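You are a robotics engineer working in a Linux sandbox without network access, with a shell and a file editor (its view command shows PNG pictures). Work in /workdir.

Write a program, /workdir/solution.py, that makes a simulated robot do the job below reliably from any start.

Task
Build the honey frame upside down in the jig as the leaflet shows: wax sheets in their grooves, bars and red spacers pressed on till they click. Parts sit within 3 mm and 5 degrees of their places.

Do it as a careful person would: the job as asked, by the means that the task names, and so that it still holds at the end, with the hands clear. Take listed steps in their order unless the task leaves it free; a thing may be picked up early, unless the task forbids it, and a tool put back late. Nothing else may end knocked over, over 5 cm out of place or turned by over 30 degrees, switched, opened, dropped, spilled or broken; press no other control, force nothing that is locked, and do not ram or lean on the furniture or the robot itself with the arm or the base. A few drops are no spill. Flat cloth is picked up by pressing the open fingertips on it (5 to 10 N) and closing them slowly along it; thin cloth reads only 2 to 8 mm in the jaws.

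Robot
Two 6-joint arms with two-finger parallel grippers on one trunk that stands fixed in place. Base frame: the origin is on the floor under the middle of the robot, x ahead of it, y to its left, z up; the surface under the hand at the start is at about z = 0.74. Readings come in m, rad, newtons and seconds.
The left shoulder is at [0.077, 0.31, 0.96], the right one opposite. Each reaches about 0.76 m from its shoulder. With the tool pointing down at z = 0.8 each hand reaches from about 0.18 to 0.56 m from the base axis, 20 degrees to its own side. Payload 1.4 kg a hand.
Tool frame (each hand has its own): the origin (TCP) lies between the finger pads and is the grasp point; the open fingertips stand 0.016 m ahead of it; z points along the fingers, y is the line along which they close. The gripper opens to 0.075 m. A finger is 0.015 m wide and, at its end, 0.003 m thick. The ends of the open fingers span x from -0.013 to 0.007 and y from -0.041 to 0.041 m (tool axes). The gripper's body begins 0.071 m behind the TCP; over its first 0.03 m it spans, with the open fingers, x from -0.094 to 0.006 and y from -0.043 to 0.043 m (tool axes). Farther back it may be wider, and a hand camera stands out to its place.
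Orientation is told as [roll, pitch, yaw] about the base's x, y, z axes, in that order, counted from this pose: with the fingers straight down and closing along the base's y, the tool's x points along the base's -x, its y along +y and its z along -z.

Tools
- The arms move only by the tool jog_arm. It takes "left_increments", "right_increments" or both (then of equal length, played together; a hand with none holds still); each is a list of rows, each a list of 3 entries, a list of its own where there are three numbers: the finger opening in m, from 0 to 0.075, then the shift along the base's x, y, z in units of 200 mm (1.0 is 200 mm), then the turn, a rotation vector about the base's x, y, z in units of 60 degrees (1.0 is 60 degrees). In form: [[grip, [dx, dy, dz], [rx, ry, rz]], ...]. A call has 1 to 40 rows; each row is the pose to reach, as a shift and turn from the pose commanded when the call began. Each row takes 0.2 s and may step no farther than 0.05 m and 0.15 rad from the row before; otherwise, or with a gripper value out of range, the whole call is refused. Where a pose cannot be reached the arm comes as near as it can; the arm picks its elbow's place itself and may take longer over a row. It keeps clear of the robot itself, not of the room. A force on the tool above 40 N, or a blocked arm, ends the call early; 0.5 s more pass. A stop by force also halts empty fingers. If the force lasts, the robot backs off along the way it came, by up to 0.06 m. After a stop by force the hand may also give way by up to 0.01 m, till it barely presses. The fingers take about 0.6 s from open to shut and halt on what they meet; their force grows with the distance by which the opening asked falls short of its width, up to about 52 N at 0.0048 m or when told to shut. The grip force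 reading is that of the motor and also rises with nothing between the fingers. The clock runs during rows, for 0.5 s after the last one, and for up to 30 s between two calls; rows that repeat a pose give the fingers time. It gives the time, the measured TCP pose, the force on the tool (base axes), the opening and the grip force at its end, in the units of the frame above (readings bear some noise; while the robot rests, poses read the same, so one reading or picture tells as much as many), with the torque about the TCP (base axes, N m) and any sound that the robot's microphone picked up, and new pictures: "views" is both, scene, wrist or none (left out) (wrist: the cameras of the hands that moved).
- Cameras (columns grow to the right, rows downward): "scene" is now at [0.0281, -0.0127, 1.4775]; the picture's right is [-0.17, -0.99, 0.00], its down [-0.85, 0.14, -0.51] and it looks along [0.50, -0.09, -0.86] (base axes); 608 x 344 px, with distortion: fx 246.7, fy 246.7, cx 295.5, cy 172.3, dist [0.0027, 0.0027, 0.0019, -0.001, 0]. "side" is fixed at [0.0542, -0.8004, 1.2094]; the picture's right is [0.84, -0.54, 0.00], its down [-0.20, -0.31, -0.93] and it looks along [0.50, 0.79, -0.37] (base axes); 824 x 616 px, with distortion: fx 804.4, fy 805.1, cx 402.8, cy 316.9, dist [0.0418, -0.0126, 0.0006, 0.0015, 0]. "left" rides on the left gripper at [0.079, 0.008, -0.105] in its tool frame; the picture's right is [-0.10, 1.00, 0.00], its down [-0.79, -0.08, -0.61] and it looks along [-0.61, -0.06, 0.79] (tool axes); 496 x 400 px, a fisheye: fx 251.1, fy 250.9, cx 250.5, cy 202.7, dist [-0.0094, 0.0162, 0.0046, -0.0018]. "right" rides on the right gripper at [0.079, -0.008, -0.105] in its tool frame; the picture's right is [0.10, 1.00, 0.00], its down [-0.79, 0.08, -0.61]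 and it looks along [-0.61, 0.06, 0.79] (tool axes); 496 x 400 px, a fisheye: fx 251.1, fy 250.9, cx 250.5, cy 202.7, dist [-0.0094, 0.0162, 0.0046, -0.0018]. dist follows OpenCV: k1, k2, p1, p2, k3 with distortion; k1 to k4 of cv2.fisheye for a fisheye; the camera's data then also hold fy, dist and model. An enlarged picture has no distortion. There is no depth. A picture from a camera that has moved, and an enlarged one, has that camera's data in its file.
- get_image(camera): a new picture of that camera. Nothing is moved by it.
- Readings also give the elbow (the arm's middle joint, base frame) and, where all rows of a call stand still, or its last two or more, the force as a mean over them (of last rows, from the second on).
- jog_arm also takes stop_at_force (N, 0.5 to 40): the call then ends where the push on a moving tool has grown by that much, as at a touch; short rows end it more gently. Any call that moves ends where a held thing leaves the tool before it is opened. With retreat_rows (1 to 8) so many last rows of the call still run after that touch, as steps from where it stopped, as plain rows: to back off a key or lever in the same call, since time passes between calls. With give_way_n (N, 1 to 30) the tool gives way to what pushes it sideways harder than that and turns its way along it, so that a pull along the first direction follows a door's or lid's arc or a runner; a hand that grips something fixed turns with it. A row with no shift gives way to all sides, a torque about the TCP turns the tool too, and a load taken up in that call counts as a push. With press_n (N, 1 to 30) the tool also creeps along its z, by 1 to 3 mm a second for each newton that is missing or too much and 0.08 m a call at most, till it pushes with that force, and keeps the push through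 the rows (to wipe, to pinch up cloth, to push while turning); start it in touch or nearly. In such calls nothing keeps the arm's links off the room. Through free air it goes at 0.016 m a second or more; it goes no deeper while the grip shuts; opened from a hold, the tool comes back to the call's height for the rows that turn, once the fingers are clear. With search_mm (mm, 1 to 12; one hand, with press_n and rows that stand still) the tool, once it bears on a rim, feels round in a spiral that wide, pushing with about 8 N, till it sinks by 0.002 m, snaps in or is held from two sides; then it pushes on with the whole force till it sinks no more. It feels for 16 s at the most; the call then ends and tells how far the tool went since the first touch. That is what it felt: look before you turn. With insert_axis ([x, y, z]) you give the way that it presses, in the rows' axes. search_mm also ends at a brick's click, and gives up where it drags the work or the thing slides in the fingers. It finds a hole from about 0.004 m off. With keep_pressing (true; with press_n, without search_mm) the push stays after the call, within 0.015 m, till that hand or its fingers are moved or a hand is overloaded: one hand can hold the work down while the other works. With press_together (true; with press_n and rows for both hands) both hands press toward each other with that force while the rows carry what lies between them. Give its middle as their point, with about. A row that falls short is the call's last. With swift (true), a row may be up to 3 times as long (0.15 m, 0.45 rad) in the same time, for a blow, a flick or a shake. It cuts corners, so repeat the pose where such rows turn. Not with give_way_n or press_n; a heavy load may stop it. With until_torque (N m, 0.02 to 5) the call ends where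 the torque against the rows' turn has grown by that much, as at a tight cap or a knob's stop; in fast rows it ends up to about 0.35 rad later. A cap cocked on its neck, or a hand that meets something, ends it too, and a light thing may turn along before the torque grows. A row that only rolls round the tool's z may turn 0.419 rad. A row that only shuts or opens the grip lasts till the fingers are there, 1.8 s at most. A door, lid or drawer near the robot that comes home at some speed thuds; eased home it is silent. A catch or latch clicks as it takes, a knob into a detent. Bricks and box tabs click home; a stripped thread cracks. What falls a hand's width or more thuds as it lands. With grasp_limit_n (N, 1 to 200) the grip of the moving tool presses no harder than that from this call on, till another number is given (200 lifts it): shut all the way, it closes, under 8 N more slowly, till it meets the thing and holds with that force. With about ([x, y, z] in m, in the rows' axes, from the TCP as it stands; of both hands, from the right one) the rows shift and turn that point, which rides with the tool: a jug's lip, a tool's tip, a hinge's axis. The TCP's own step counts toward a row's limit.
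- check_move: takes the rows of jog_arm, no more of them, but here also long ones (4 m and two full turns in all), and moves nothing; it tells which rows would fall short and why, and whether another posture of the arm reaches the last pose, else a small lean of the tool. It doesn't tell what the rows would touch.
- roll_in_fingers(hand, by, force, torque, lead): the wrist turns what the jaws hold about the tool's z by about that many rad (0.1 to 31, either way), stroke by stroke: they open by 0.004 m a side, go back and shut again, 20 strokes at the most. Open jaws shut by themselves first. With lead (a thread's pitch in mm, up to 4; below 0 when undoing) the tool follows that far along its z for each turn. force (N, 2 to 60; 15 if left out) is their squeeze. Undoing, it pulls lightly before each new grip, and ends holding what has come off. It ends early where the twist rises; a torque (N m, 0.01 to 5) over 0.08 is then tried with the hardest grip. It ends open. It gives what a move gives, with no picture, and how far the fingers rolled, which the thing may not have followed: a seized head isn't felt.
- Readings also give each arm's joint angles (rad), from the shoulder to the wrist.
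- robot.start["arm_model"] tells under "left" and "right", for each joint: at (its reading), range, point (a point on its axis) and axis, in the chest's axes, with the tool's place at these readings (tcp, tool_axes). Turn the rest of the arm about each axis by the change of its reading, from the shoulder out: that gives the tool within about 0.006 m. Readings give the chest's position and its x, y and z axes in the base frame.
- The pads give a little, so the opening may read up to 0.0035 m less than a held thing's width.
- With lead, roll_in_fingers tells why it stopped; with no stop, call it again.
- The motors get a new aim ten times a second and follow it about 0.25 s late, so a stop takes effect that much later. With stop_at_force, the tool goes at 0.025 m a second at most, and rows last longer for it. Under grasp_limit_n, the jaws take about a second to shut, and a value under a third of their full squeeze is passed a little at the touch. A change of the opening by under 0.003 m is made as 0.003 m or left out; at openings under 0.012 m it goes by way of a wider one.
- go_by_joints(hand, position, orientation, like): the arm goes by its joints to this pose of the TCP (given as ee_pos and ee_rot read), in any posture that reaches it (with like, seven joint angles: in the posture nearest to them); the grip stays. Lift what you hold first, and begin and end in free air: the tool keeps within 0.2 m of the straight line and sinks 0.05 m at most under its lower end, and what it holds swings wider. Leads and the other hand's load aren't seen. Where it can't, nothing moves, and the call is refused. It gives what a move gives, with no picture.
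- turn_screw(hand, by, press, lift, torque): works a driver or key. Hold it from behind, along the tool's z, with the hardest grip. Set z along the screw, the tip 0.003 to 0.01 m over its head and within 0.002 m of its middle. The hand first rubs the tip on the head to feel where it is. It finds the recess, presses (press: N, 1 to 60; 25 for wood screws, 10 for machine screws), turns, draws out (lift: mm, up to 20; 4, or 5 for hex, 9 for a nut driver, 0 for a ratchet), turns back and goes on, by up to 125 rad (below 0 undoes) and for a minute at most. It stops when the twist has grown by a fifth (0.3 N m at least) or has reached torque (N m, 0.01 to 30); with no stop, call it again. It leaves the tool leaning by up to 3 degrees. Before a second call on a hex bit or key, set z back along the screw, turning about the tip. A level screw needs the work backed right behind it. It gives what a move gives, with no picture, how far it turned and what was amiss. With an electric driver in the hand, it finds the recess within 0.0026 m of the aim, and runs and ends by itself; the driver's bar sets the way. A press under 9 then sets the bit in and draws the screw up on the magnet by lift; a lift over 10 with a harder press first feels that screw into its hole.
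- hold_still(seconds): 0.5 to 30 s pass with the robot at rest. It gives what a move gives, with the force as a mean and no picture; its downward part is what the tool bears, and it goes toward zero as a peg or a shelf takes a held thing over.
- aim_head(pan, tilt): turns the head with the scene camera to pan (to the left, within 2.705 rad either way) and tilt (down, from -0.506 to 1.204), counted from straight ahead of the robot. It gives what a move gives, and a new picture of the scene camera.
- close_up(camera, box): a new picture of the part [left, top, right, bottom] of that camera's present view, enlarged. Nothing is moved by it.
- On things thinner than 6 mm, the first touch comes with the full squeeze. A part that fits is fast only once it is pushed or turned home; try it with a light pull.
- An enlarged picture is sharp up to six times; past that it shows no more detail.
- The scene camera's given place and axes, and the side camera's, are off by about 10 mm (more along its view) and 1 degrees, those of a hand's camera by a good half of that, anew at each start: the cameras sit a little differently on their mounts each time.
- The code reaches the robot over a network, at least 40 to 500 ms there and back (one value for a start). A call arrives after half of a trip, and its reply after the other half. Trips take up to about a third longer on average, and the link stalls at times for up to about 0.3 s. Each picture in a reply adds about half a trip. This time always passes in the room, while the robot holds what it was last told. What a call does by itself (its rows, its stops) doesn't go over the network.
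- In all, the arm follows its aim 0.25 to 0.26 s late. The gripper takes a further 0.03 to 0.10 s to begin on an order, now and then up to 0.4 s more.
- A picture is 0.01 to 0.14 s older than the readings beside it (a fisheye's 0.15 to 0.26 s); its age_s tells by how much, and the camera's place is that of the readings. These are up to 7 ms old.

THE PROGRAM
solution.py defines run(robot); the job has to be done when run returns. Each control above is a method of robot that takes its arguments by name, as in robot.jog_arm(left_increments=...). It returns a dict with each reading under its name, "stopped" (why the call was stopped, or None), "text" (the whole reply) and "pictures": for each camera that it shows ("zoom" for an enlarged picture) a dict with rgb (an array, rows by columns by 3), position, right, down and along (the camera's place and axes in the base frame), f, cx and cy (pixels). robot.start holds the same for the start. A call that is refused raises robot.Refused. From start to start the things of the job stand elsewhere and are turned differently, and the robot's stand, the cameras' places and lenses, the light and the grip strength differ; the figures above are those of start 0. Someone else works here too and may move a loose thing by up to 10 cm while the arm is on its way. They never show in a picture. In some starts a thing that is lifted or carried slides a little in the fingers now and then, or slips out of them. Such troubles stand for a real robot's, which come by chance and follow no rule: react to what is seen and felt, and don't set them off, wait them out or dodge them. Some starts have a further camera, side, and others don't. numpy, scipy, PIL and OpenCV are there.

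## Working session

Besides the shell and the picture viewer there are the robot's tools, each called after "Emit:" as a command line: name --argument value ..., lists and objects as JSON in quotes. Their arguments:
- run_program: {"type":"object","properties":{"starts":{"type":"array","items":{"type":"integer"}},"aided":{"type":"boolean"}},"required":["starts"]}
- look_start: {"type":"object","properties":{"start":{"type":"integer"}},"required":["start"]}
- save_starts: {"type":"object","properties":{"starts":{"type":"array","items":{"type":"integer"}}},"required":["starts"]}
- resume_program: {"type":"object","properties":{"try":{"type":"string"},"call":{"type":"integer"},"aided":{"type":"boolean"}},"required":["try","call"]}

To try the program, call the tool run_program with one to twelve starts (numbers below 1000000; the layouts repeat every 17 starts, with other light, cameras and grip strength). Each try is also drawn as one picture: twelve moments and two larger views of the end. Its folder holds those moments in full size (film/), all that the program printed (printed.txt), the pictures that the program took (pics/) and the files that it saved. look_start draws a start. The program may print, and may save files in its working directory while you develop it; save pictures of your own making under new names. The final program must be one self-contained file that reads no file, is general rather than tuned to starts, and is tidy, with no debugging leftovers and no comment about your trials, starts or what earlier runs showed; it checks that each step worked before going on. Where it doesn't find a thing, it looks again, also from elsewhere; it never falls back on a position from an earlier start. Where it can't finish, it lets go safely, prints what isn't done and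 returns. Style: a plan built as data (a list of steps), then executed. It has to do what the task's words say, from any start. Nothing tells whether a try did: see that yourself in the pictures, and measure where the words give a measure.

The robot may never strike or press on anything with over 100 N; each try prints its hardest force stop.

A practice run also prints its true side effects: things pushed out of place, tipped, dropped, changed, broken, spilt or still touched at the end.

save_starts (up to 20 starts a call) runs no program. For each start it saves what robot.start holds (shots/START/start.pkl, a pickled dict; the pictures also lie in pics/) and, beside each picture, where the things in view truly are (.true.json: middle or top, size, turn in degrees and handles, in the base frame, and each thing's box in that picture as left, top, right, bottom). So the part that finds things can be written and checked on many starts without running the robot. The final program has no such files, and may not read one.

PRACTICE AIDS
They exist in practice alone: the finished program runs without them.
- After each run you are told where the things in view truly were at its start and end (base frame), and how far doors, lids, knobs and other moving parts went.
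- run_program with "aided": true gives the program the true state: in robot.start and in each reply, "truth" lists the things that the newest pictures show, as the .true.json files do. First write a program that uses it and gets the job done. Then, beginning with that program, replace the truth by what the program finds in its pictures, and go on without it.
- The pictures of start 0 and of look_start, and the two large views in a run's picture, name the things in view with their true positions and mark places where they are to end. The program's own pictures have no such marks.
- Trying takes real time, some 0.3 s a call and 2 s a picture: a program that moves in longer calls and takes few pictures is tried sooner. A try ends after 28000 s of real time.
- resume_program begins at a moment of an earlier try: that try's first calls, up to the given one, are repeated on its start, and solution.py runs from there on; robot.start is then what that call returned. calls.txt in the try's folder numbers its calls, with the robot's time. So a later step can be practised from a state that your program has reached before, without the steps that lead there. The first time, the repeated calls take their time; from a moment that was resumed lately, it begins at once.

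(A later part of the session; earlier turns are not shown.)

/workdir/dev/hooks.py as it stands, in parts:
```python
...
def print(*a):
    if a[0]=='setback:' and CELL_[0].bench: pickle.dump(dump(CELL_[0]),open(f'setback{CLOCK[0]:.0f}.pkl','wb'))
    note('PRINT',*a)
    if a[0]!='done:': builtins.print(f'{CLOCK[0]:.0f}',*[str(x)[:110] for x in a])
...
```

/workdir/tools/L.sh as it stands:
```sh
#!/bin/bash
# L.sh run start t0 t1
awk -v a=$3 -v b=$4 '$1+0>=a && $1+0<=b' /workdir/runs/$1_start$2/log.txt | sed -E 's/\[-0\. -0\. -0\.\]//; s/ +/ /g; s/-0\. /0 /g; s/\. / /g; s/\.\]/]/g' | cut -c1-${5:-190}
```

Emit:
run_program --starts '[17,20,21,23,25,28,30,33]' --aided true

```text
start 17: the program ran to its end; ended at 1159 s after 400 calls; force stops 0; side effects: none; picture: runs/026_start17/film.png
truly, at the start (base frame, m): grooved top bar middle [0.647, -0.208, 0.748], turned 87.0 degrees; wax foundation sheet middle [0.451, -0.385, 0.804], turned -90.0 degrees; wax foundation sheet middle [0.509, -0.385, 0.804], turned -90.0 degrees; side bar middle [0.54, 0.355, 0.816], turned -90.0 degrees; side bar middle [0.54, 0.305, 0.816], turned -90.0 degrees; side bar middle [0.54, 0.255, 0.816], turned -90.0 degrees; thin bottom bar middle [0.605, -0.03, 0.755], turned -90.0 degrees; frame spacer middle [0.467, 0.312, 0.747], turned -122.0 degrees; frame spacer middle [0.537, 0.109, 0.747], turned -24.0 degrees
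truly, at the end (base frame, m): grooved top bar middle [0.465, -0.03, 0.768], turned 90.0 degrees; wax foundation sheet middle [0.466, 0.056, 0.83], turned 90.0 degrees; wax foundation sheet middle [0.466, -0.117, 0.83], turned 90.0 degrees; side bar middle [0.465, 0.143, 0.83], turned -89.0 degrees; side bar middle [0.465, -0.03, 0.83], turned -90.0 degrees; side bar middle [0.466, -0.204, 0.83], turned -89.0 degrees; thin bottom bar middle [0.605, -0.03, 0.755], turned -90.0 degrees; frame spacer middle [0.467, 0.312, 0.747], turned -122.0 degrees; frame spacer middle [0.537, 0.109, 0.747], turned -24.0 degrees
373 setback: the side bar has not clicked
579 setback: the side bar has not clicked
974 setback: no hand can bring the bottom bar to its place
1022 setback: no hand can bring the bottom bar to its place
1056 setback: no hand can bring the bottom bar to its place
1090 setback: no hand can bring the bottom bar to its place
1124 setback: no hand can bring the bottom bar to its place
1159 NOT DONE: press on the bottom bar
1159 NOT DONE: press on the left spacer
1159 NOT DONE: press on the right spacer

start 20: the program ran to its end; ended at 1184 s after 480 calls; force stops 0; side effects: none; picture: runs/026_start20/film.png
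truly, at the start (base frame, m): grooved top bar middle [0.557, -0.016, 0.748], turned -89.0 degrees; wax foundation sheet middle [0.451, -0.385, 0.804], turned -90.0 degrees; wax foundation sheet middle [0.509, -0.385, 0.804], turned -90.0 degrees; side bar middle [0.54, 0.355, 0.816], turned -90.0 degrees; side bar middle [0.54, 0.305, 0.816], turned -90.0 degrees; side bar middle [0.54, 0.255, 0.816], turned -90.0 degrees; thin bottom bar middle [0.606, -0.028, 0.755], turned -90.0 degrees; frame spacer middle [0.708, 0.239, 0.747], turned 55.0 degrees; frame spacer middle [0.524, 0.411, 0.747], turned -75.0 degrees
truly, at the end (base frame, m): grooved top bar middle [0.465, -0.03, 0.768], turned -90.0 degrees; wax foundation sheet middle [0.465, 0.056, 0.83], turned 90.0 degrees; wax foundation sheet middle [0.464, -0.116, 0.83], turned 90.0 degrees; side bar middle [0.465, 0.143, 0.83], turned 90.0 degrees; side bar middle [0.465, -0.03, 0.83], turned -90.0 degrees; side bar middle [0.465, -0.204, 0.83], turned -90.0 degrees; thin bottom bar middle [0.591, -0.029, 0.752], turned -82.0 degrees; frame spacer middle [0.708, 0.239, 0.747], turned 55.0 degrees; frame spacer middle [0.524, 0.411, 0.747], turned -75.0 degrees
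416 setback: the side bar has not clicked
628 setback: the side bar has not clicked
1090 setback: no hand can bring the bottom bar to its place
1119 setback: no hand can bring the bottom bar to its place
1135 setback: no hand can bring the bottom bar to its place
1152 setback: no hand can bring the bottom bar to its place
1168 setback: no hand can bring the bottom bar to its place
1184 NOT DONE: press on the bottom bar
1184 NOT DONE: press on the left spacer
1184 NOT DONE: press on the right spacer

start 21: the program ran to its end; ended at 1079 s after 474 calls; force stops 0; side effects: none; picture: runs/026_start21/film.png
truly, at the start (base frame, m): grooved top bar middle [0.528, -0.006, 0.748], turned -90.0 degrees; wax foundation sheet middle [0.451, -0.385, 0.804], turned -90.0 degrees; wax foundation sheet middle [0.509, -0.385, 0.804], turned -90.0 degrees; side bar middle [0.54, 0.355, 0.816], turned -90.0 degrees; side bar middle [0.54, 0.305, 0.816], turned -90.0 degrees; side bar middle [0.54, 0.255, 0.816], turned -90.0 degrees; thin bottom bar middle [0.607, -0.049, 0.755], turned -92.0 degrees; frame spacer middle [0.262, 0.22, 0.747], turned -15.0 degrees; frame spacer middle [0.333, 0.132, 0.747], turned -41.0 degrees
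truly, at the end (base frame, m): grooved top bar middle [0.465, -0.03, 0.768], turned -90.0 degrees; wax foundation sheet middle [0.451, -0.385, 0.804], turned -90.0 degrees; wax foundation sheet middle [0.509, -0.385, 0.804], turned -90.0 degrees; side bar middle [0.462, 0.371, 0.761], turned -180.0 degrees; side bar middle [0.465, -0.03, 0.83], turned -90.0 degrees; side bar middle [0.465, -0.204, 0.83], turned -90.0 degrees; thin bottom bar middle [0.607, -0.049, 0.755], turned -92.0 degrees; frame spacer middle [0.262, 0.22, 0.747], turned -15.0 degrees; frame spacer middle [0.333, 0.132, 0.747], turned -41.0 degrees
307 setback: no clear way for the left arm
309 setback: no clear way for the left arm
311 setback: no clear way for the left arm
403 setback: the side bar has not clicked
507 setback: the side bar has not clicked
780 setback: the side bar does not go in
927 setback: the side bar does not go in
1079 NOT DONE: press on the left side bar
1079 NOT DONE: slide the left wax sheet into its grooves
1079 NOT DONE: slide the right wax sheet into its grooves
1079 NOT DONE: press on the bottom bar
1079 NOT DONE: press on the left spacer
1079 NOT DONE: press on the right spacer

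start 23: the program ran to its end; ended at 1741 s after 659 calls; force stops 0; side effects: none; picture: runs/026_start23/film.png
truly, at the start (base frame, m): grooved top bar middle [0.682, 0.025, 0.748], turned 91.0 degrees; wax foundation sheet middle [0.451, -0.385, 0.804], turned -90.0 degrees; wax foundation sheet middle [0.509, -0.385, 0.804], turned -90.0 degrees; side bar middle [0.54, 0.355, 0.816], turned -90.0 degrees; side bar middle [0.54, 0.305, 0.816], turned -90.0 degrees; side bar middle [0.54, 0.255, 0.816], turned -90.0 degrees; thin bottom bar middle [0.632, -0.05, 0.745], turned -89.0 degrees; frame spacer middle [0.577, 0.169, 0.747], turned 157.0 degrees; frame spacer middle [0.395, 0.005, 0.747], turned -5.0 degrees
truly, at the end (base frame, m): grooved top bar middle [0.465, -0.03, 0.768], turned 90.0 degrees; wax foundation sheet middle [0.464, 0.057, 0.83], turned 90.0 degrees; wax foundation sheet middle [0.465, -0.116, 0.83], turned 90.0 degrees; side bar middle [0.465, 0.144, 0.83], turned 90.0 degrees; side bar middle [0.465, -0.03, 0.83], turned -91.0 degrees; side bar middle [0.465, -0.203, 0.83], turned -90.0 degrees; thin bottom bar middle [0.465, -0.03, 0.895], turned -90.0 degrees; frame spacer middle [0.465, -0.22, 0.768], turned 89.0 degrees; frame spacer middle [0.465, 0.161, 0.768], turned -90.0 degrees
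410 setback: the side bar has not clicked
521 setback: the side bar has not clicked
867 setback: the side bar has not clicked
1556 setback: the spacer is not seen where it should be

start 25: the program ran to its end; ended at 937 s after 412 calls; force stops 0; side effects: none; picture: runs/026_start25/film.png
truly, at the start (base frame, m): grooved top bar middle [0.376, -0.073, 0.748], turned -91.0 degrees; wax foundation sheet middle [0.451, -0.335, 0.804], turned -90.0 degrees; wax foundation sheet middle [0.509, -0.335, 0.804], turned -90.0 degrees; side bar middle [0.54, 0.405, 0.816], turned -90.0 degrees; side bar middle [0.54, 0.355, 0.816], turned -90.0 degrees; side bar middle [0.54, 0.305, 0.816], turned -90.0 degrees; thin bottom bar middle [0.566, 0.007, 0.745], turned -97.0 degrees; frame spacer middle [0.693, 0.334, 0.747], turned -156.0 degrees; frame spacer middle [0.404, 0.313, 0.747], turned 56.0 degrees
truly, at the end (base frame, m): grooved top bar middle [0.465, 0.021, 0.768], turned -90.0 degrees; wax foundation sheet middle [0.465, 0.108, 0.83], turned 90.0 degrees; wax foundation sheet middle [0.465, -0.067, 0.83], turned 90.0 degrees; side bar middle [0.465, 0.194, 0.83], turned -89.0 degrees; side bar middle [0.465, 0.021, 0.83], turned -89.0 degrees; side bar middle [0.465, -0.153, 0.83], turned -89.0 degrees; thin bottom bar middle [0.465, 0.021, 0.895], turned -90.0 degrees; frame spacer middle [0.465, -0.17, 0.768], turned 90.0 degrees; frame spacer middle [0.464, 0.211, 0.768], turned -90.0 degrees

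start 28: the program ran to its end; ended at 870 s after 340 calls; force stops 0; side effects: none; picture: runs/026_start28/film.png
truly, at the start (base frame, m): grooved top bar middle [0.564, -0.143, 0.748], turned -91.0 degrees; wax foundation sheet middle [0.451, -0.485, 0.804], turned -90.0 degrees; wax foundation sheet middle [0.509, -0.485, 0.804], turned -90.0 degrees; side bar middle [0.54, 0.255, 0.816], turned -90.0 degrees; side bar middle [0.54, 0.205, 0.816], turned -90.0 degrees; side bar middle [0.54, 0.155, 0.816], turned -90.0 degrees; thin bottom bar middle [0.605, -0.13, 0.755], turned -90.0 degrees; frame spacer middle [0.372, 0.227, 0.747], turned -88.0 degrees; frame spacer middle [0.619, 0.088, 0.747], turned -113.0 degrees
truly, at the end (base frame, m): grooved top bar middle [0.465, -0.13, 0.768], turned -90.0 degrees; wax foundation sheet middle [0.465, -0.043, 0.83], turned 90.0 degrees; wax foundation sheet middle [0.465, -0.216, 0.83], turned 90.0 degrees; side bar middle [0.465, 0.044, 0.83], turned -90.0 degrees; side bar middle [0.465, -0.13, 0.83], turned -90.0 degrees; side bar middle [0.465, -0.303, 0.83], turned -90.0 degrees; thin bottom bar middle [0.605, -0.13, 0.755], turned -90.0 degrees; frame spacer middle [0.372, 0.227, 0.747], turned -88.0 degrees; frame spacer middle [0.619, 0.088, 0.747], turned -113.0 degrees
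761 setback: no hand can bring the bottom bar to its place
797 setback: no hand can bring the bottom bar to its place
812 setback: no hand can bring the bottom bar to its place
824 setback: no hand can bring the bottom bar to its place
835 setback: no hand can bring the bottom bar to its place
847 setback: no hand can bring the bottom bar to its place
858 setback: no hand can bring the bottom bar to its place
870 NOT DONE: press on the bottom bar
870 NOT DONE: press on the left spacer
870 NOT DONE: press on the right spacer

start 30: the program ran to its end; ended at 929 s after 352 calls; force stops 0; side effects: none; picture: runs/026_start30/film.png
truly, at the start (base frame, m): grooved top bar middle [0.548, -0.041, 0.748], turned -88.0 degrees; wax foundation sheet middle [0.451, -0.385, 0.804], turned -90.0 degrees; wax foundation sheet middle [0.509, -0.385, 0.804], turned -90.0 degrees; side bar middle [0.54, 0.355, 0.816], turned -90.0 degrees; side bar middle [0.54, 0.305, 0.816], turned -90.0 degrees; side bar middle [0.54, 0.255, 0.816], turned -90.0 degrees; thin bottom bar middle [0.605, -0.03, 0.755], turned -90.0 degrees; frame spacer middle [0.362, 0.201, 0.747], turned 65.0 degrees; frame spacer middle [0.47, 0.308, 0.747], turned 29.0 degrees
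truly, at the end (base frame, m): grooved top bar middle [0.465, -0.03, 0.768], turned -90.0 degrees; wax foundation sheet middle [0.465, 0.057, 0.83], turned 90.0 degrees; wax foundation sheet middle [0.465, -0.118, 0.83], turned 90.0 degrees; side bar middle [0.465, 0.143, 0.83], turned -89.0 degrees; side bar middle [0.465, -0.03, 0.83], turned -90.0 degrees; side bar middle [0.465, -0.204, 0.83], turned -90.0 degrees; thin bottom bar middle [0.605, -0.03, 0.755], turned -90.0 degrees; frame spacer middle [0.362, 0.201, 0.747], turned 65.0 degrees; frame spacer middle [0.47, 0.308, 0.747], turned 29.0 degrees
695 setback: the bottom bar is not between the fingers
731 setback: the bottom bar is not seen where it should be
781 setback: the bottom bar is not seen where it should be
796 setback: no hand can bring the bottom bar to its place
830 setback: no hand can bring the bottom bar to its place
863 setback: no hand can bring the bottom bar to its place
896 setback: no hand can bring the bottom bar to its place
929 NOT DONE: press on the bottom bar
929 NOT DONE: press on the left spacer
929 NOT DONE: press on the right spacer

start 33: the program ran to its end; ended at 1206 s after 458 calls; force stops 0; side effects: none; picture: runs/026_start33/film.png
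truly, at the start (base frame, m): grooved top bar middle [0.561, -0.062, 0.748], turned -89.0 degrees; wax foundation sheet middle [0.451, -0.385, 0.804], turned -90.0 degrees; wax foundation sheet middle [0.509, -0.385, 0.804], turned -90.0 degrees; side bar middle [0.54, 0.355, 0.816], turned -90.0 degrees; side bar middle [0.54, 0.305, 0.816], turned -90.0 degrees; side bar middle [0.54, 0.255, 0.816], turned -90.0 degrees; thin bottom bar middle [0.63, -0.016, 0.745], turned -90.0 degrees; frame spacer middle [0.608, 0.282, 0.747], turned -35.0 degrees; frame spacer middle [0.341, 0.076, 0.747], turned 111.0 degrees
truly, at the end (base frame, m): grooved top bar middle [0.465, -0.03, 0.768], turned -90.0 degrees; wax foundation sheet middle [0.465, 0.057, 0.83], turned 90.0 degrees; wax foundation sheet middle [0.465, -0.117, 0.83], turned 90.0 degrees; side bar middle [0.464, 0.144, 0.83], turned -89.0 degrees; side bar middle [0.465, -0.03, 0.83], turned -90.0 degrees; side bar middle [0.466, -0.203, 0.83], turned -90.0 degrees; thin bottom bar middle [0.465, -0.03, 0.895], turned -90.0 degrees; frame spacer middle [0.466, -0.22, 0.768], turned -90.0 degrees; frame spacer middle [0.464, 0.161, 0.768], turned 90.0 degrees
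116 setback: the right arm was stopped: stopped in row 9 (right hand): the held thing left the tool; the commanded pose is
```

```bash
cd /workdir; tools/L.sh 026 17 215 640 170 | grep -v "steady\|travel\|jaws" | head -120
```

```text
 218.7 v013 r:0.75/209 d1.4 l:0.46/34 d4.5 s:0.67/140 d0.5 | side bar 0.48 0.62/89 [1.8 -170.4 59.2 -3.1 0 -0.3] mv4.7 f25 t2.9
 234.4 v014 r:0.72/191 d1.5 l:0.78/96 d2.2 s:0.67/152 d0.3 | side bar 0.41 0.55/90 [-2 -178.9 39.5 -4.2 0.1 -0.1] mv2.6 f15 t3.0
 250.4 v015 r:0.71/195 d1.0 l:0.69/75 d1.0 s:0.67/151 d0.1 | side bar 0.44 0.61/101 [1.5 -177 43.5 -4.4 -0.3 0.3] mv0.9 f15 t2.4
 260.0 part [1.1 -177 36.2 -4.4 -0.2 0.2] w8.6 F[-0.8 2.3 1.3]
 262.7 part [0.5 -172 28.9 -3.9 0.2 -0.2] [0 0.7 -1 ] w8.6 F[0 -0.3 -1.9]
 265.7 part [0.3 -174 23.6 0.1 -0.1 -0.2] w8.6 F[0.1 1.2 0.3]
 267.9 part [-0.4 -173.7 21.8 -0.2 0 0.2] w8.6 F[-0.6 0.2 0.4]
 270.1 part [1.1 -173.3 22.3 -0.1 -0.2 0 ] w8.6 F[-1.7 2.9 1.1]
 270.1 == put done TRUE [0 -174 92] yaw -90.0 tilt 0 est [0.9 -173.2 92.3]
 272.3 slide l [-1 0 -3.1 0 0.1 -0.3] miss1.4 w8.6 F[-0.1 -1.4 5.8] push 7
 274.8 slide l [-1.8 1.2 -6.2 -0.2 0.1 -0.2] miss2.8 w8.6 F[0.5 -3.2 11.7] push 14
 278.4 >> heard: snap
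 278.4 slide l [-2 -0.3 -7.7 0.4 0.6 -0.7] miss4.0 w8.6 F[0.4 1.6 11 ] push 14
 282.2 == press done clicks 1 TRUE [0 -174 93] yaw -90.0 tilt 0 est [0.9 -173.6 93.4]
 286.8 slide l [-0.6 -0.7 -0.1 -0.3 -0.1 0 ] miss0.9 w22.4 F[2.8 -6.2 -2.4]
 286.8 == let_go done TRUE [0 -174 90] yaw -90.0 tilt 0 est [0.9 -173.6 93.4]
 286.8 PRINT done: press on the right side bar
 286.8 ##### side bar SEAT [0 0 20 0 0 0] l0.37@[0,0,80] w9 t30 k0 t0.2
 286.8 route left None t0.4
 294.2 route left None t0.3
 294.2 route left None t0.2
 303.8 v016 l:0.85/59 d3.6 s:0.85/94 d0.4 | side bar 0.70 0.76/71 [74.7 334.9 6.1 0 -0.1 -0.3] mv0.4 f4 t0.5
 312.5 slide l [-2.3 0.7 0.2 -0.2 0.3 0.1] miss2.4 w31.5 F[-4.9 -0.2 0.2]
 318.6 == grasp done TRUE [75 335 76] yaw -90.0 tilt 0 est [74.5 334.8 76.1]
 322.0 slide l [0.6 -0.6 1.3 -0.1 -0.3 -0.3] miss1.4 w8.4 F[4 0.8 0 ]
 322.0 v017 l:0.75/77 d1.0 s:0.85/49 d0.1 | side bar 0.45 0.57/51 [75.3 334 47.5 -0.1 -0.9 -0.6] mv0.3 f12 t1.3
 322.0 == lift done TRUE [75 335 117] yaw -90.0 tilt 0 est [74.3 334.2 117.5]
 339.9 v018 r:0.85/188 d2.7 l:0.64/281 d2.0 s:0.72/233 d0.4 | side bar 0.63 0.71/61 [3.6 2.5 63.3 2.8 -0.2 0.3] mv1.6 f5 t1.0
 349.7 v019 r:0.82/244 d1.4 l:0.71/284 d1.1 s:0.70/211 d0.5 | side bar 0.61 0.66/73 [-1.2 2.3 41 4.1 0 -0.1] mv1.1 f5 t0.8
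 357.4 part [0.2 1.7 33.8 3.8 0 -0.2] w8.4 F[3.8 -4.3 1.4]
 359.9 part [-1.4 -1.2 31.7 3.9 0.2 0.1] [0 -0.7 -1 ] w8.4 F[0.8 -0.3 0.7]
 362.7 >> heard: snap
 362.7 part [0.4 1.8 23.4 0.3 0.1 0 ] w8.4 F[3.4 -3.9 -1.4]
 365.0 part [-0.4 -0.6 20.1 -0.1 0 -0.1] w8.4 F[-0.4 0.5 0.2]
 365.0 == put done TRUE [0 0 90] yaw -91.0 tilt 0 est [-0.4 -0.5 90.1]
 367.0 == press done clicks 2 TRUE [0 0 90] yaw -91.0 tilt 0 est [-0.3 -0.4 90.3]
 372.8 slide l [1.6 -1.4 6.6 -0.5 -0.8 0.1] miss2.9 w22.2 F[1.8 -1.3 1.3]
 372.8 == let_go done TRUE [0 0 90] yaw -91.0 tilt 0 est [-0.3 -0.4 90.3]
 372.8 PRINT setback: the side bar has not clicked
 391.3 ##### side bar SEAT [0 0 20 0 0 0] r0.29@[0,0,100] w9 t25 k0 t0.8
 399.0 v020 r:0.63/296 d0.6 s:0.73/320 d0.6 | side bar 0.66 0.73/64 [-0.4 0 21.3 0 -0.2 0 ] mv1.4 f4 t0.6
 407.8 slide r [-0.4 0.5 0.9 -0.1 0 0.2] miss0.7 w31.5 F[0.2 0.4 1.6]
 413.5 == grasp done TRUE [0 0 90] yaw -90.0 tilt 0 est [-0.6 0 91.3]
 416.4 slide r [-2 0.2 -1.5 -0.3 0.7 0.1] miss3.5 w8.4 F[-2.2 -0.8 -2.2]
 416.4 v021 r:0.25/289 d0.9 s:0.32/304 d0.4 | side bar 0.50 0.56/33 [-5.3 -0.3 51.3 -0.4 0.4 0.3] mv1.6 f20 t2.4 stray side bar 3
 416.4 == lift done TRUE [-3 0 120] yaw -90.0 tilt 1 est [-4.8 0.2 121.3]
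 427.7 v022 l:0.33/178 d3.0 r:0.32/291 d1.3 s:0.34/299 d0.8 | side bar 0.20 0.38/62 [-2.5 2 44.4 2.6 1.4 0.1] mv1.6 f35 t5.6 stray left 3
 445.9 v023 l:0.40/168 d0.9 r:0.31/273 d1.3 s:0.33/298 d0.2 | side bar 0.26 0.47/75 [-0.9 0.7 38.8 3.9 0.2 -0.1] mv1.6 f35 t6.1
 456.9 v024 l:0.40/159 d1.4 r:0.30/278 d0.6 s:0.33/299 d0.1 | side bar 0.30 0.48/78 [-0.3 2.9 39.7 3.9 0.1 0 ] mv0.5 f35 t5.6 stray left 3
 465.8 part [1.9 4 38.2 4.1 -0.4 -0.1] w8.4 F[3.2 2.4 0.9]
 469.1 part [-0.8 -2 32.1 3.6 -0.1 0.4] [0 -0.7 -1 ] w8.4 F[-2.5 -0.4 -0.8]
 472.0 part [3.6 0.7 28.8 0 -0.8 -0.2] w8.4 F[-3 -3.5 -1.4]
 474.6 part [4.3 -0.2 28.1 -0.1 -0.9 0.2] w8.4 F[3.4 3.2 3.8]
 477.2 part [4.2 -0.2 27.3 -0.3 -1 0.4] [0 0 -1.2] w8.4 F[1.2 0.2 3.5]
 479.7 part [3.5 -0.4 26.9 -0.4 -0.9 0.5] [0 0 -2.4] w8.4 F[0.1 0.2 4.3]
 482.1 part [-4.2 0.4 43.6 3.6 0.5 0 ] w8.4 F[-1.3 -0.7 -2.7]
 482.1 v025 l:0.32/197 d0.6 r:0.33/280 d1.7 s:0.31/301 d0.4 | side bar 0.21 0.45/72 [-5.6 1.3 47.8 3.5 0.7 0.3] mv4.5 f35 t4.5
 499.0 v026 l:0.37/170 d1.1 r:0.31/281 d0.5 s:0.34/299 d0.7 | side bar 0.29 0.46/82 [-0.9 2.1 44.1 4.1 -0.1 -0.2] mv0.4 f35 t5.3
 515.3 part [0.7 1.6 37 3.9 -0.2 -0.1] w8.4 F[3.2 2.6 1.2]
 518.3 part [0.2 -0.7 35.5 3.7 -0.3 0.3] [0 -0.7 -1 ] w8.4 F[0.4 2.3 2.8]
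 521.1 part [4.2 1.4 33.2 0.4 -0.9 -0.2] w8.4 F[-0.6 0.4 0.1]
 523.6 part [5.3 1.3 32.5 0.4 -0.9 -0.2] w8.4 F[-1.9 -1.4 3.1]
 526.3 part [5.6 2.6 32.9 0.4 -1.2 -0.2] [0 0 -1.2] w8.4 F[4.5 2.8 3.8]
 528.8 part [6 1.3 32.3 0.2 -1.2 -0.2] [0 0 -2.4] w8.4 F[0.1 0.4 5.9]
 531.0 part [-0.5 2.8 42 3.9 0.5 0.1] w8.4 F[2.3 2.5 -1.4]
 531.0 v027 l:0.37/171 d0.7 r:0.34/279 d1.0 s:0.35/300 d0.9 | side bar 0.39 0.53/74 [-1.4 2.9 41.9 3.7 0.3 0.1] mv0.9 f35 t6.1
 542.0 v028 l:0.46/176 d0.3 r:0.31/276 d1.0 s:0.35/299 d0.7 | side bar 0.40 0.53/80 [1 2.1 40.3 4.1 -0.1 -0.1] mv1.4 f35 t5.8 stray right 3
 558.7 part [0.2 0.5 36.2 3.5 0 0.1] w8.4 F[-3.8 -0.9 0 ]
 561.5 part [0.2 -0.9 33.2 3.6 -0.1 0.5] [0 -0.7 -1 ] w8.4 F[0.7 3.7 1.7]
 564.3 part [0.5 1 25.1 0.1 0 0 ] w8.4 F[1.7 1.6 -0.5]
 566.6 part [0.6 1 24.1 0.2 -0.2 0 ] w8.4 F[2.1 1.6 3.4]
 569.0 part [0.1 1.4 23.9 0.2 -0.2 0 ] [0 0 -1.2] w8.4 F[3.3 3.6 4.8]
 571.3 part [1 -0.4 23.7 0.1 -0.2 -0.1] [0 0 -2.4] w8.4 F[0.4 -0.1 4.2]
 571.3 == put done TRUE [0 0 90] yaw -90.0 tilt 0 est [0.8 -0.6 93.7]
 573.3 == press done clicks 2 TRUE [0 0 90] yaw -90.0 tilt 0 est [0.7 -0.3 94.3]
 579.0 slide r [4.5 1.1 2.9 0.5 -1 -0.2] miss4.8 w22.2 F[3.6 2.1 1.3]
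 579.0 == let_go done TRUE [0 0 90] yaw -90.0 tilt 0 est [0.7 -0.3 94.3]
 579.0 PRINT setback: the side bar has not clicked
 594.3 ##### side bar SEAT [0 0 20 0 0 0] r0.29@[0,0,80] w9 t25 k0 t0.8
 601.8 v029 r:0.64/312 d1.7 s:0.68/306 d1.1 | side bar 0.66 0.76/55 [0.6 0.1 20 0 -0.1 -0.1] mv0.6 f4 t0.6
 610.9 slide r [0.7 0.7 1.5 -0.1 -0.2 0.1] miss1.1 w31.2 F[-3.6 -2.2 0.6]
 616.9 == grasp done TRUE [0 0 90] yaw -90.0 tilt 0 est [0.4 0.1 90 ]
 619.9 slide r [-0.4 0.7 -0.9 -0.1 0.4 0 ] miss1.3 w8.4 F[0.1 -0.3 -1.8]
 619.9 v030 r:0.28/271 d0.9 s:0.25/313 d0.3 | side bar 0.26 0.42/34 [-2.8 1.1 50 0.6 0.7 -0.3] mv2.6 f20 t3.1
 619.9 == lift done TRUE [0 0 121] yaw -90.0 tilt 0 est [-1.9 0.4 120 ]
 632.7 v031 l:0.33/140 d4.2 r:0.31/275 d1.1 s:0.29/305 d1.1 | side bar 0.17 0.32/54 [-2.8 1.1 46.1 2.7 0.7 -0.4] mv0.9 f35 t5.2 stray side bar 3
```

```bash
cd /workdir && tools/L.sh 026 33 80 175 230 | head -50; grep -c . runs/026_start33/calls.txt
```

```text
 83.5 travel r 2 [0.27 1.18 -0.75 -0.6 0.65 1.28] [4 -10 -4 17 -11 -6] w44.6 F[-0.8 1.4 1 ]
 83.5 v006 r:0.84/112 d1.9 s:0.82/134 d3.0 s:0.82/186 d3.0 s:0.74/193 d3.0 | top bar 0.80 0.84/404 [96.3 -32.3 0.3 0 -0.4 0.7] mv0.6 f4 t0.9
 90.7 steady r [-1.5 0 -1.7 -0.3 0.3 0.1] miss1.6 w44.6 F[4.7 0.9 -1.1] 7s
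 93.2 slide r [0.1 -0.2 2.3 -0.1 -0.1 0 ] miss0.7 w44.6 F[-1.8 -0.4 1.7]
 97.2 steady r [0.4 0.4 2 0 -0.1 0 ] miss0.8 w44.6 F[0.4 1 0.2] 4s
 100.7 slide r [0.9 -4.2 -0.7 -0.8 -0.2 -0.5] miss4.3 w36.6 F[-1.8 -1.5 5.8]
 103.8 slide r [-0.2 -3.7 -0.9 -0.6 0.3 -0.6] miss3.7 w30.4 F[-8.9 -2.9 5.6]
 105.8 jaws r 0 w21.5 F[-0.1 -0.7 5 ] 32.7
 105.8 == grasp done TRUE [97 -32 8] yaw -90.0 tilt 0 est [96.2 -32.3 8.3]
 108.5 slide r [-0.7 -1.6 -3.8 -0.3 0.2 -0.2] miss2.5 w21.5 F[7.4 1 -1.3]
 108.5 v007 r:0.87/66 d1.7 s:0.81/104 d0.7 s:0.84/149 d0.7 s:0.79/155 d0.7 | top bar 0.72 0.77/483 [95.1 -32.8 7.1 0.1 1.7 0.2] mv9.3 f4 t1.0
 108.5 == lift done TRUE [95 -32 15] yaw -90.0 tilt 2 est [95.4 -32.8 15.1]
 115.5 >> stopped in row 9 (right hand): the held thing left the tool; the commanded pose is now the measured one
 115.5 PRINT setback: the right arm was stopped: stopped in row 9 (right hand): the held thing left the tool; the commanded pose is now the measured one
 117.0 jaws l 20 w19.8 F[-0.1 -0.1 -0.1] 0.2
 118.6 jaws r 0 w0.0 F[-0.1 -0.1 -0.2] 22.1
 127.7 travel r 2 [-0.59 -0.04 0.22 -0.18 0 -0.01] [6 11 -10 -5 7 2] w0.0 F[0.8 0.4 -0.7]
 127.7 find top bar scene v008 [67.6 -38.5 0.6 0.2 1.7 -0.2] TRUE [68 -38 8] yaw -90.0 tilt 0 est [67.8 -38.6 8.6]
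 127.7 ##### top bar SEAT [0 0 20 0 0 0] r0.09@[0,-25,10] w22 t35 k2 t0.2
 137.9 travel r 2 [0.28 1.07 -0.56 -0.63 0.58 1.25] [-4 -16 -8 7 -10 -12] w44.2 F[3.4 0.9 1.4]
 137.9 v009 r:0.86/131 d1.6 s:0.74/179 d0.4 s:0.84/205 d0.4 s:0.80/227 d0.4 | top bar 0.82 0.85/416 [68.2 -38.5 0.2 0.1 0.4 -0.2] mv0.7 f4 t1.0
 145.3 steady r [-2.2 0.1 -4.3 -0.1 0.4 -0.1] miss2.5 w44.2 F[-0.3 -0.2 -0.5] 7s
 147.7 slide r [1.9 -0.3 5.4 0.2 -0.4 0.2] miss2.5 w44.2 F[-0.2 -0.9 1.6]
 159.6 steady r [0.9 0.7 3.2 0 -0.2 0.2] miss1.5 w44.2 F[-0.9 -0.4 0 ] 12s
 163.1 slide r [0 -2.8 -0.9 -0.9 -0.3 0 ] miss2.9 w37.3 F[3.2 0.6 4.3]
 165.8 slide r [0.7 -3.2 -0.7 -0.7 -0.4 -0.2] miss3.2 w30.4 F[2.9 0.8 4.2]
 168.0 jaws r 0 w21.5 F[-0.8 -0.4 4.5] 32.5
 168.0 == grasp done TRUE [69 -38 8] yaw -90.0 tilt 0 est [68.2 -38.5 8.2]
 170.8 slide r [-2.5 -2.1 -5.2 -0.4 0.6 0 ] miss4.1 w21.5 F[-3.5 -1.4 -2.7]
 173.2 slide r [0.1 0.3 -1 -0.2 -0.1 -0.1] miss0.8 w21.5 F[8.2 1.3 -1.2]
 173.2 v010 r:0.80/88 d0.9 s:0.79/171 d0.7 s:0.84/199 d0.7 s:0.78/219 d0.7 | top bar 0.75 0.80/468 [70.9 -37 23 -0.4 0.1 -0.2] mv1.6 f4 t0.9
 173.2 == lift done TRUE [70 -37 32] yaw -90.0 tilt 0 est [70.9 -37 31 ]
458
```

```bash
cd /workdir && for s in 17 20 28 30; do echo "--- $s"; grep -n "bottom bar" runs/026_start$s/log.txt | sed -E 's/ +/ /g' | cut -c1-230 | tail -n +5 | head -9; done; ls runs/026_start21/setback* runs/026_start28/setback*; tools/L.sh 026 21 225 330 200
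```

```text
--- 17
25: 58.3 v005 r:0.84/178 d3.8 | top bar 0.92 0.99/55 [184.6 -181.7 0.1 0.1 -0.6 -2.9] mv4.9 | bottom bar 0.55 0.75/11 [242.7 38. -1.3 0.1 -0.1 3.8] mv1.4 f4 t0.2
311: 973.9 PRINT setback: no hand can bring the bottom bar to its place
319:1021.6 PRINT setback: no hand can bring the bottom bar to its place
325:1055.7 PRINT setback: no hand can bring the bottom bar to its place
331:1090.0 PRINT setback: no hand can bring the bottom bar to its place
337:1124.3 PRINT setback: no hand can bring the bottom bar to its place
340:1158.6 PRINT NOT DONE: press on the bottom bar
--- 20
26: 55.6 v006 r:0.78/204 d12.1 | top bar 0.93 0.98/86 [92.1 14.3 0.3 -0. -0.5 1.2] mv0.4 | bottom bar 0.61 0.74/19 [279.6 -54.7 -2.1 0. -0.1 -3. ] mv0.8 f4 t0.3
351:1089.5 PRINT setback: no hand can bring the bottom bar to its place
359:1118.8 PRINT setback: no hand can bring the bottom bar to its place
365:1135.3 PRINT setback: no hand can bring the bottom bar to its place
371:1151.6 PRINT setback: no hand can bring the bottom bar to its place
377:1168.0 PRINT setback: no hand can bring the bottom bar to its place
380:1183.8 PRINT NOT DONE: press on the bottom bar
--- 28
26: 52.3 v006 r:0.76/184 d3.4 | top bar 0.82 0.96/73 [99.6 -13.6 0.4 -0. -0.5 -1.3] mv0.5 | bottom bar 0.34 1.00/2 [274. -115.8 -7.3 0.4 -0.1 1.9] mv0.4 f12 t0.7
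261: 760.8 PRINT setback: no hand can bring the bottom bar to its place
268: 796.7 PRINT setback: no hand can bring the bottom bar to its place
273: 812.2 PRINT setback: no hand can bring the bottom bar to its place
278: 823.6 PRINT setback: no hand can bring the bottom bar to its place
283: 835.0 PRINT setback: no hand can bring the bottom bar to its place
288: 846.6 PRINT setback: no hand can bring the bottom bar to its place
293: 858.2 PRINT setback: no hand can bring the bottom bar to its place
296: 869.7 PRINT NOT DONE: press on the bottom bar
--- 30
237: 694.9 PRINT setback: the bottom bar is not between the fingers
248: 719.3 ##### bottom bar SEAT [0. 0. 150. 0. 0. 0.] r0.41@[0,-60,4] w10 t20 k1 t3.1
250: 731.0 v042 r:0.76/147 d0.0 s:0.73/311 d0.0 s:0.73/377 d0.0 | bottom bar NOT 0.03 0.09/73 [4.6 2.5 149.9 -0.8 -0.9 -0.6] mv0.0 f12 t2.1 stray bottom bar 8
251: 731.0 PRINT setback: the bottom bar is not seen where it should be
257: 742.6 find bottom bar scene v045 [273.7 254.2 -0.3 0. -0. -71.9] TRUE [140. 0. 15.] yaw -90.0 tilt 0 est [273.7 254.2 4.6]
258: 742.6 ##### bottom bar via [-130. -60. 0. 0. 0. 0.] l0.94@[0,-110,12] w10 t33 k15 t55.1
260: 781.3 v046 l:0.61/27 d0.0 s:0.72/296 d0.0 s:0.00/0 d0.0 | bottom bar NOT 0.09 0.23/27 [273.7 254.2 -0.3 0. -0. -71.9] mv0.0 f9 t0.7
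261: 781.3 PRINT setback: the bottom bar is not seen where it should be
270: 795.7 find bottom bar scene v049 [264.5 251.1 9.9 0. -0. -71.8] TRUE [140. 0. 15.] yaw -90.0 tilt 0 est [264.5 251.1 14.8]
runs/026_start21/setback307.pkl
runs/026_start21/setback309.pkl
runs/026_start21/setback311.pkl
runs/026_start21/setback403.pkl
runs/026_start21/setback507.pkl
runs/026_start21/setback780.pkl
runs/026_start21/setback927.pkl
runs/026_start28/setback761.pkl
runs/026_start28/setback797.pkl
runs/026_start28/setback812.pkl
runs/026_start28/setback824.pkl
runs/026_start28/setback835.pkl
runs/026_start28/setback847.pkl
runs/026_start28/setback858.pkl
 226.1 part [-0.9 -176.3 41.8 -3.8 0.1 -0.2] w8.6 F[1.7 -4 -2.2]
 226.1 v015 r:0.80/303 d1.2 l:0.74/138 d1.7 s:0.74/156 d1.0 | side bar 0.58 0.60/139 [-3.9 -176.4 41.3 -3.7 0.9 0.3] mv3.1 f5 t0.9
 231.5 steady l [0.8 0.3 1.4 0.1 -0.1 0 ] miss1.2 w8.4 F[1 -2 -0.6] 5s
 231.5 v016 r:0.82/296 d0.3 l:0.78/116 d1.3 s:0.75/156 d0.7 | side bar 0.59 0.64/136 [1.4 -176 42.8 -3.9 0.1 0 ] mv0.5 f5 t0.9
 244.6 steady l [-0.8 0.2 -1.5 0.1 -0.2 0.1] miss0.8 w8.4 F[0.3 -1 -0.7] 13s
 246.7 part [1.8 -178.9 37.9 -4.7 -0.2 0 ] w8.4 F[0.9 -3 0.7]
 249.7 part [2 -172.2 33 -3.4 0.3 0.1] [0 0.7 -1 ] w8.6 F[-0.8 1.7 1.3]
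 252.3 part [2.3 -177.2 32 -0.7 -0.4 -0.1] w8.6 F[-0.8 -0.6 2.1]
 254.7 part [1 -176.9 29.8 -0.5 -0.2 -0.3] [0 0 -1.2] w8.6 F[2.2 -5.3 0.7]
 257.1 part [0 -177.9 29.2 -1 -0.4 0 ] [0 0 -1.2] w8.6 F[0.2 -0.8 2.9]
 259.5 part [0.3 -177.1 29 -0.7 -0.3 -0.1] [0 0 -2.4] w8.6 F[1.5 -1.4 3.4]
 262.0 part [-2 -176.1 45.7 -4.1 0 -0.2] w8.6 F[2.8 -4.6 -1.8]
 262.0 v017 r:0.81/293 d1.0 l:0.83/119 d2.1 s:0.77/157 d0.3 | side bar 0.57 0.64/138 [-4 -176.8 44.9 -4 0.2 -0.4] mv2.3 f5 t0.8
 275.0 steady l [-0.8 -1.2 1.9 0.1 0.1 -0.2] miss1.5 w8.6 F[0.3 -0.5 -0.5] 13s
 275.0 v018 r:0.79/299 d0.5 l:0.74/115 d2.3 s:0.72/157 d0.2 | side bar 0.56 0.61/136 [0.9 -176.2 43.7 -3.8 0 -0.1] mv2.3 f5 t0.9
 278.8 part [-0.1 -173.4 29.3 -3.7 0.2 0 ] w8.6 F[-2.1 2 0.7]
 281.3 part [-0.3 -172.7 27.3 -4.3 0.2 -0.1] [0 0.7 -1 ] w8.6 F[1.4 -1.7 -0.6]
 284.1 part [0.6 -173.2 21.8 0.1 -0.3 0.1] w8.6 F[-1.2 3.6 2 ]
 286.1 part [-0.5 -175.3 21.6 -0.8 -0.4 0.3] w8.6 F[-1.4 3.5 0.2]
 286.1 == put done TRUE [-1 -173 91] yaw -90.0 tilt 1 est [-1 -174.3 91.6]
 288.1 slide l [-0.1 0.4 -2.6 0.1 -0.1 -0.1] miss1.0 w8.6 F[-0.3 1 5.9] push 7
 290.3 slide l [-0.6 1.1 -5.8 0.2 0.2 -0.3] miss2.5 w8.6 F[-0.2 -2 12.4] push 14
 293.4 >> heard: snap
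 293.4 slide l [-1.9 -0.5 -6.4 0.8 0.6 -0.9] miss3.7 w8.6 F[-0.3 1.1 11.6] push 14
 297.0 == press done clicks 1 TRUE [-1 -173 90] yaw -90.0 tilt 1 est [-1 -173.5 91.1]
 298.4 jaws l 23 w22.4 F[-0.4 0.8 0 ] 0.1
 301.2 slide l [-0.5 0.6 -2.4 0.1 0 0.2] miss1.1 w22.4 F[1.2 -3.7 -0.4]
 301.2 == let_go done TRUE [0 -173 90] yaw -90.0 tilt 0 est [-1 -173.5 91.1]
 301.2 PRINT done: press on the right side bar
 301.2 ##### side bar SEAT [0 0 20 0 0 0] l0.36@[0,0,80] w9 t30 k0 t0.2
 301.2 route left None t0.4
 307.1 travel r 1 [-0.59 -0.04 0.22 -0.18 0 -0.01] [14 9 0 -2 0 -4] w35.5 F[0.2 -0.5 -2.5]
 307.1 route left None t0.3
 307.1 route left None t0.2
 307.1 route left None t0.3
 307.1 PRINT setback: no clear way for the left arm
 309.1 jaws l 31 w31.5 F[0.8 -1.7 -0.7] 0.1
 309.1 route left None t0.2
 309.1 route left None t0.2
 309.1 route left None t0.2
 309.1 route left None t0.3
 309.1 PRINT setback: no clear way for the left arm
 311.3 jaws l 31 w31.5 F[0.8 -2.4 -1.1] 0.0
 311.3 route left None t0.2
 311.3 route left None t0.2
 311.3 route left None t0.2
 311.3 route left None t0.2
 311.3 PRINT setback: no clear way for the left arm
 313.5 jaws l 31 w31.5 F[1.1 -2.2 -1.1] 0.1
 324.3 travel l 2 [0.59 -0.04 0.22 -0.18 0 0.01] [-9 6 -15 0 9 2] w31.5 F[2.3 0.7 0.4]
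 325.5 jaws r 36 w35.5 F[0.3 -0.4 -1.2] 0.1
 325.5 ##### side bar SEAT [0 0 20 0 0 0] l0.38@[0,0,100] w9 t30 k0 t0.2
 329.7 travel l 1 [0.03 0.39 0.13 -1.04 -0.03 0.02] [3 -14 1 19 4 5] w31.5 F[-5 0.1 -1.2]
 329.7 v019 l:0.87/61 d2.5 s:0.78/130 d1.1 | side bar 0.75 0.79/70 [75 334.9 6.1 0.1 -0.1 -0.1] mv0.1 f4 t0.5
```

```bash
cd /workdir && grep "find" runs/026_start{17,20,28,30,33}/log.txt | head -24 | sed -E 's/ +/ /g' | cut -c1-170; ls runs/026_start30/pics | head -20; python3 - <<'EOF'
import cv2,numpy as np,glob
ims=[cv2.imread(f'/workdir/runs/026_start{s}/v001.jpg') for s in (17,30)]
print([i.shape for i in ims])
h=max(i.shape[0] for i in ims)
cv2.imwrite('/tmp/o.png',np.vstack([cv2.resize(i,(1100,int(1100*i.shape[0]/i.shape[1]))) for i in ims]))
EOF
```

```text
runs/026_start17/log.txt: 18.7 find top bar scene [182.6 -177.5 -0.1 0.1 -0.1 -2.9] TRUE [182. -178. 8.] yaw 87.0 tilt 0 est [182.6 -177.5 7.9]
runs/026_start17/log.txt: 18.7 find bottom bar scene [242.9 38.1 -1.4 0.3 -0.1 3.8] TRUE [140. 0. 15.] yaw -90.0 tilt 0 est [242.9 38. 3.5]
runs/026_start17/log.txt: 18.7 find spacer scene [3.5 342.5 0. 0. 0. -31.5] TRUE [2. 342. 7.] yaw -122.0 tilt 0 est [3.5 342.5 7.4]
runs/026_start17/log.txt: 18.7 find spacer scene [73.3 139.8 0. 0. 0. 65.8] TRUE [72. 139. 7.] yaw -24.0 tilt 0 est [73.3 139.8 7.4]
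runs/026_start20/log.txt: 18.1 find top bar scene [92.4 14.6 0. 0. -0.2 1.2] TRUE [92. 14. 8.] yaw -89.0 tilt 0 est [92.4 14.6 8. ]
runs/026_start20/log.txt: 18.1 find bottom bar scene [280.1 -52.4 -1.1 -0.1 -0.1 -3.1] TRUE [141. 2. 15.] yaw -90.0 tilt 0 est [280.1 -52.4 3.8]
runs/026_start20/log.txt: 18.1 find spacer scene [243.9 269.4 0. 0. 0. -34.8] TRUE [243. 269. 7.] yaw 55.0 tilt 0 est [243.9 269.4 7.4]
runs/026_start20/log.txt: 18.1 find spacer scene [60.5 441.8 0. 0. 0. 14.5] TRUE [59. 441. 7.] yaw -75.0 tilt 0 est [60.5 441.8 7.4]
runs/026_start28/log.txt: 17.3 find top bar scene [99.9 -13.3 0.1 0. -0.1 -1.2] TRUE [99. -13. 8.] yaw -91.0 tilt 0 est [99.9 -13.3 8.1]
runs/026_start28/log.txt: 17.3 find bottom bar scene [275.6 -115.6 -1.4 0.1 -0.1 2. ] TRUE [140. 0. 15.] yaw -90.0 tilt 0 est [275.6 -115.6 3.5]
runs/026_start28/log.txt: 17.3 find spacer scene [-92.1 357.8 0. 0. 0. 2.3] TRUE [-93. 357. 7.] yaw -88.0 tilt 0 est [-92.1 357.8 7.4]
runs/026_start28/log.txt: 17.3 find spacer scene [154.7 218.4 0. 0. 0. -23.6] TRUE [154. 218. 7.] yaw -113.0 tilt 0 est [154.7 218.4 7.4]
runs/026_start30/log.txt: 17.2 find top bar scene [83.7 -10.8 0.2 0. -0.1 1.5] TRUE [83. -11. 8.] yaw -88.0 tilt 0 est [83.7 -10.8 8.2]
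runs/026_start30/log.txt: 17.2 find bottom bar scene False False
runs/026_start30/log.txt: 17.2 find spacer scene [-102.7 231.3 0. 0. 0. -24.8] TRUE [-103. 231. 7.] yaw 65.0 tilt 0 est [-102.7 231.3 7.4]
runs/026_start30/log.txt: 17.2 find spacer scene [6.1 338.4 0. 0. 0. -60.9] TRUE [5. 338. 7.] yaw 29.0 tilt 0 est [6.1 338.4 7.4]
runs/026_start30/log.txt: 660.4 find bottom bar scene v037 [3.5 0.9 151.7 0.3 -1.3 0. ] TRUE [140. 0. 15.] yaw -90.0 tilt 0 est [3.4 0.9 156.6]
runs/026_start30/log.txt: 719.3 find wax sheet scene v041 [0.3 -87. 32.5 0.1 0.1 179.9] TRUE [0. -88. 90.] yaw 90.0 tilt 0 est [0.4 -86.9 90.5]
runs/026_start30/log.txt: 742.6 find bottom bar scene v045 [273.7 254.2 -0.3 0. -0. -71.9] TRUE [140. 0. 15.] yaw -90.0 tilt 0 est [273.7 254.2 4.6]
runs/026_start30/log.txt: 795.7 find bottom bar scene v049 [264.5 251.1 9.9 0. -0. -71.8] TRUE [140. 0. 15.] yaw -90.0 tilt 0 est [264.5 251.1 14.8]
runs/026_start33/log.txt: 20.8 find top bar scene [97. -32.1 0.2 0. -0.2 0.6] TRUE [96. -32. 8.] yaw -89.0 tilt 0 est [97. -32.1 8.2]
runs/026_start33/log.txt: 20.8 find bottom bar scene [165.8 13.6 1.3 0.3 -0.3 -0.3] TRUE [165. 14. 5.] yaw -90.0 tilt 0 est [165.8 13.5 6.2]
runs/026_start33/log.txt: 20.8 find spacer scene [-123.1 105.9 0. 0. 0. 21. ] TRUE [-124. 106. 7.] yaw 111.0 tilt 0 est [-123.1 105.9 7.4]
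runs/026_start33/log.txt: 20.8 find spacer scene [145. 312.8 0. 0. 0. 55.5] TRUE [143. 312. 7.] yaw -35.0 tilt 0 est [145. 312.8 7.4]
000_left.json
000_left.png
000_right.json
000_right.png
000_scene.json
000_scene.png
000_side.json
000_side.png
003_zoom.json
003_zoom.png
006_zoom.json
006_zoom.png
011_zoom.json
011_zoom.png
013_zoom.json
013_zoom.png
016_scene.json
016_scene.png
017_zoom.json
017_zoom.png
[(346, 608, 3), (346, 608, 3)]
```

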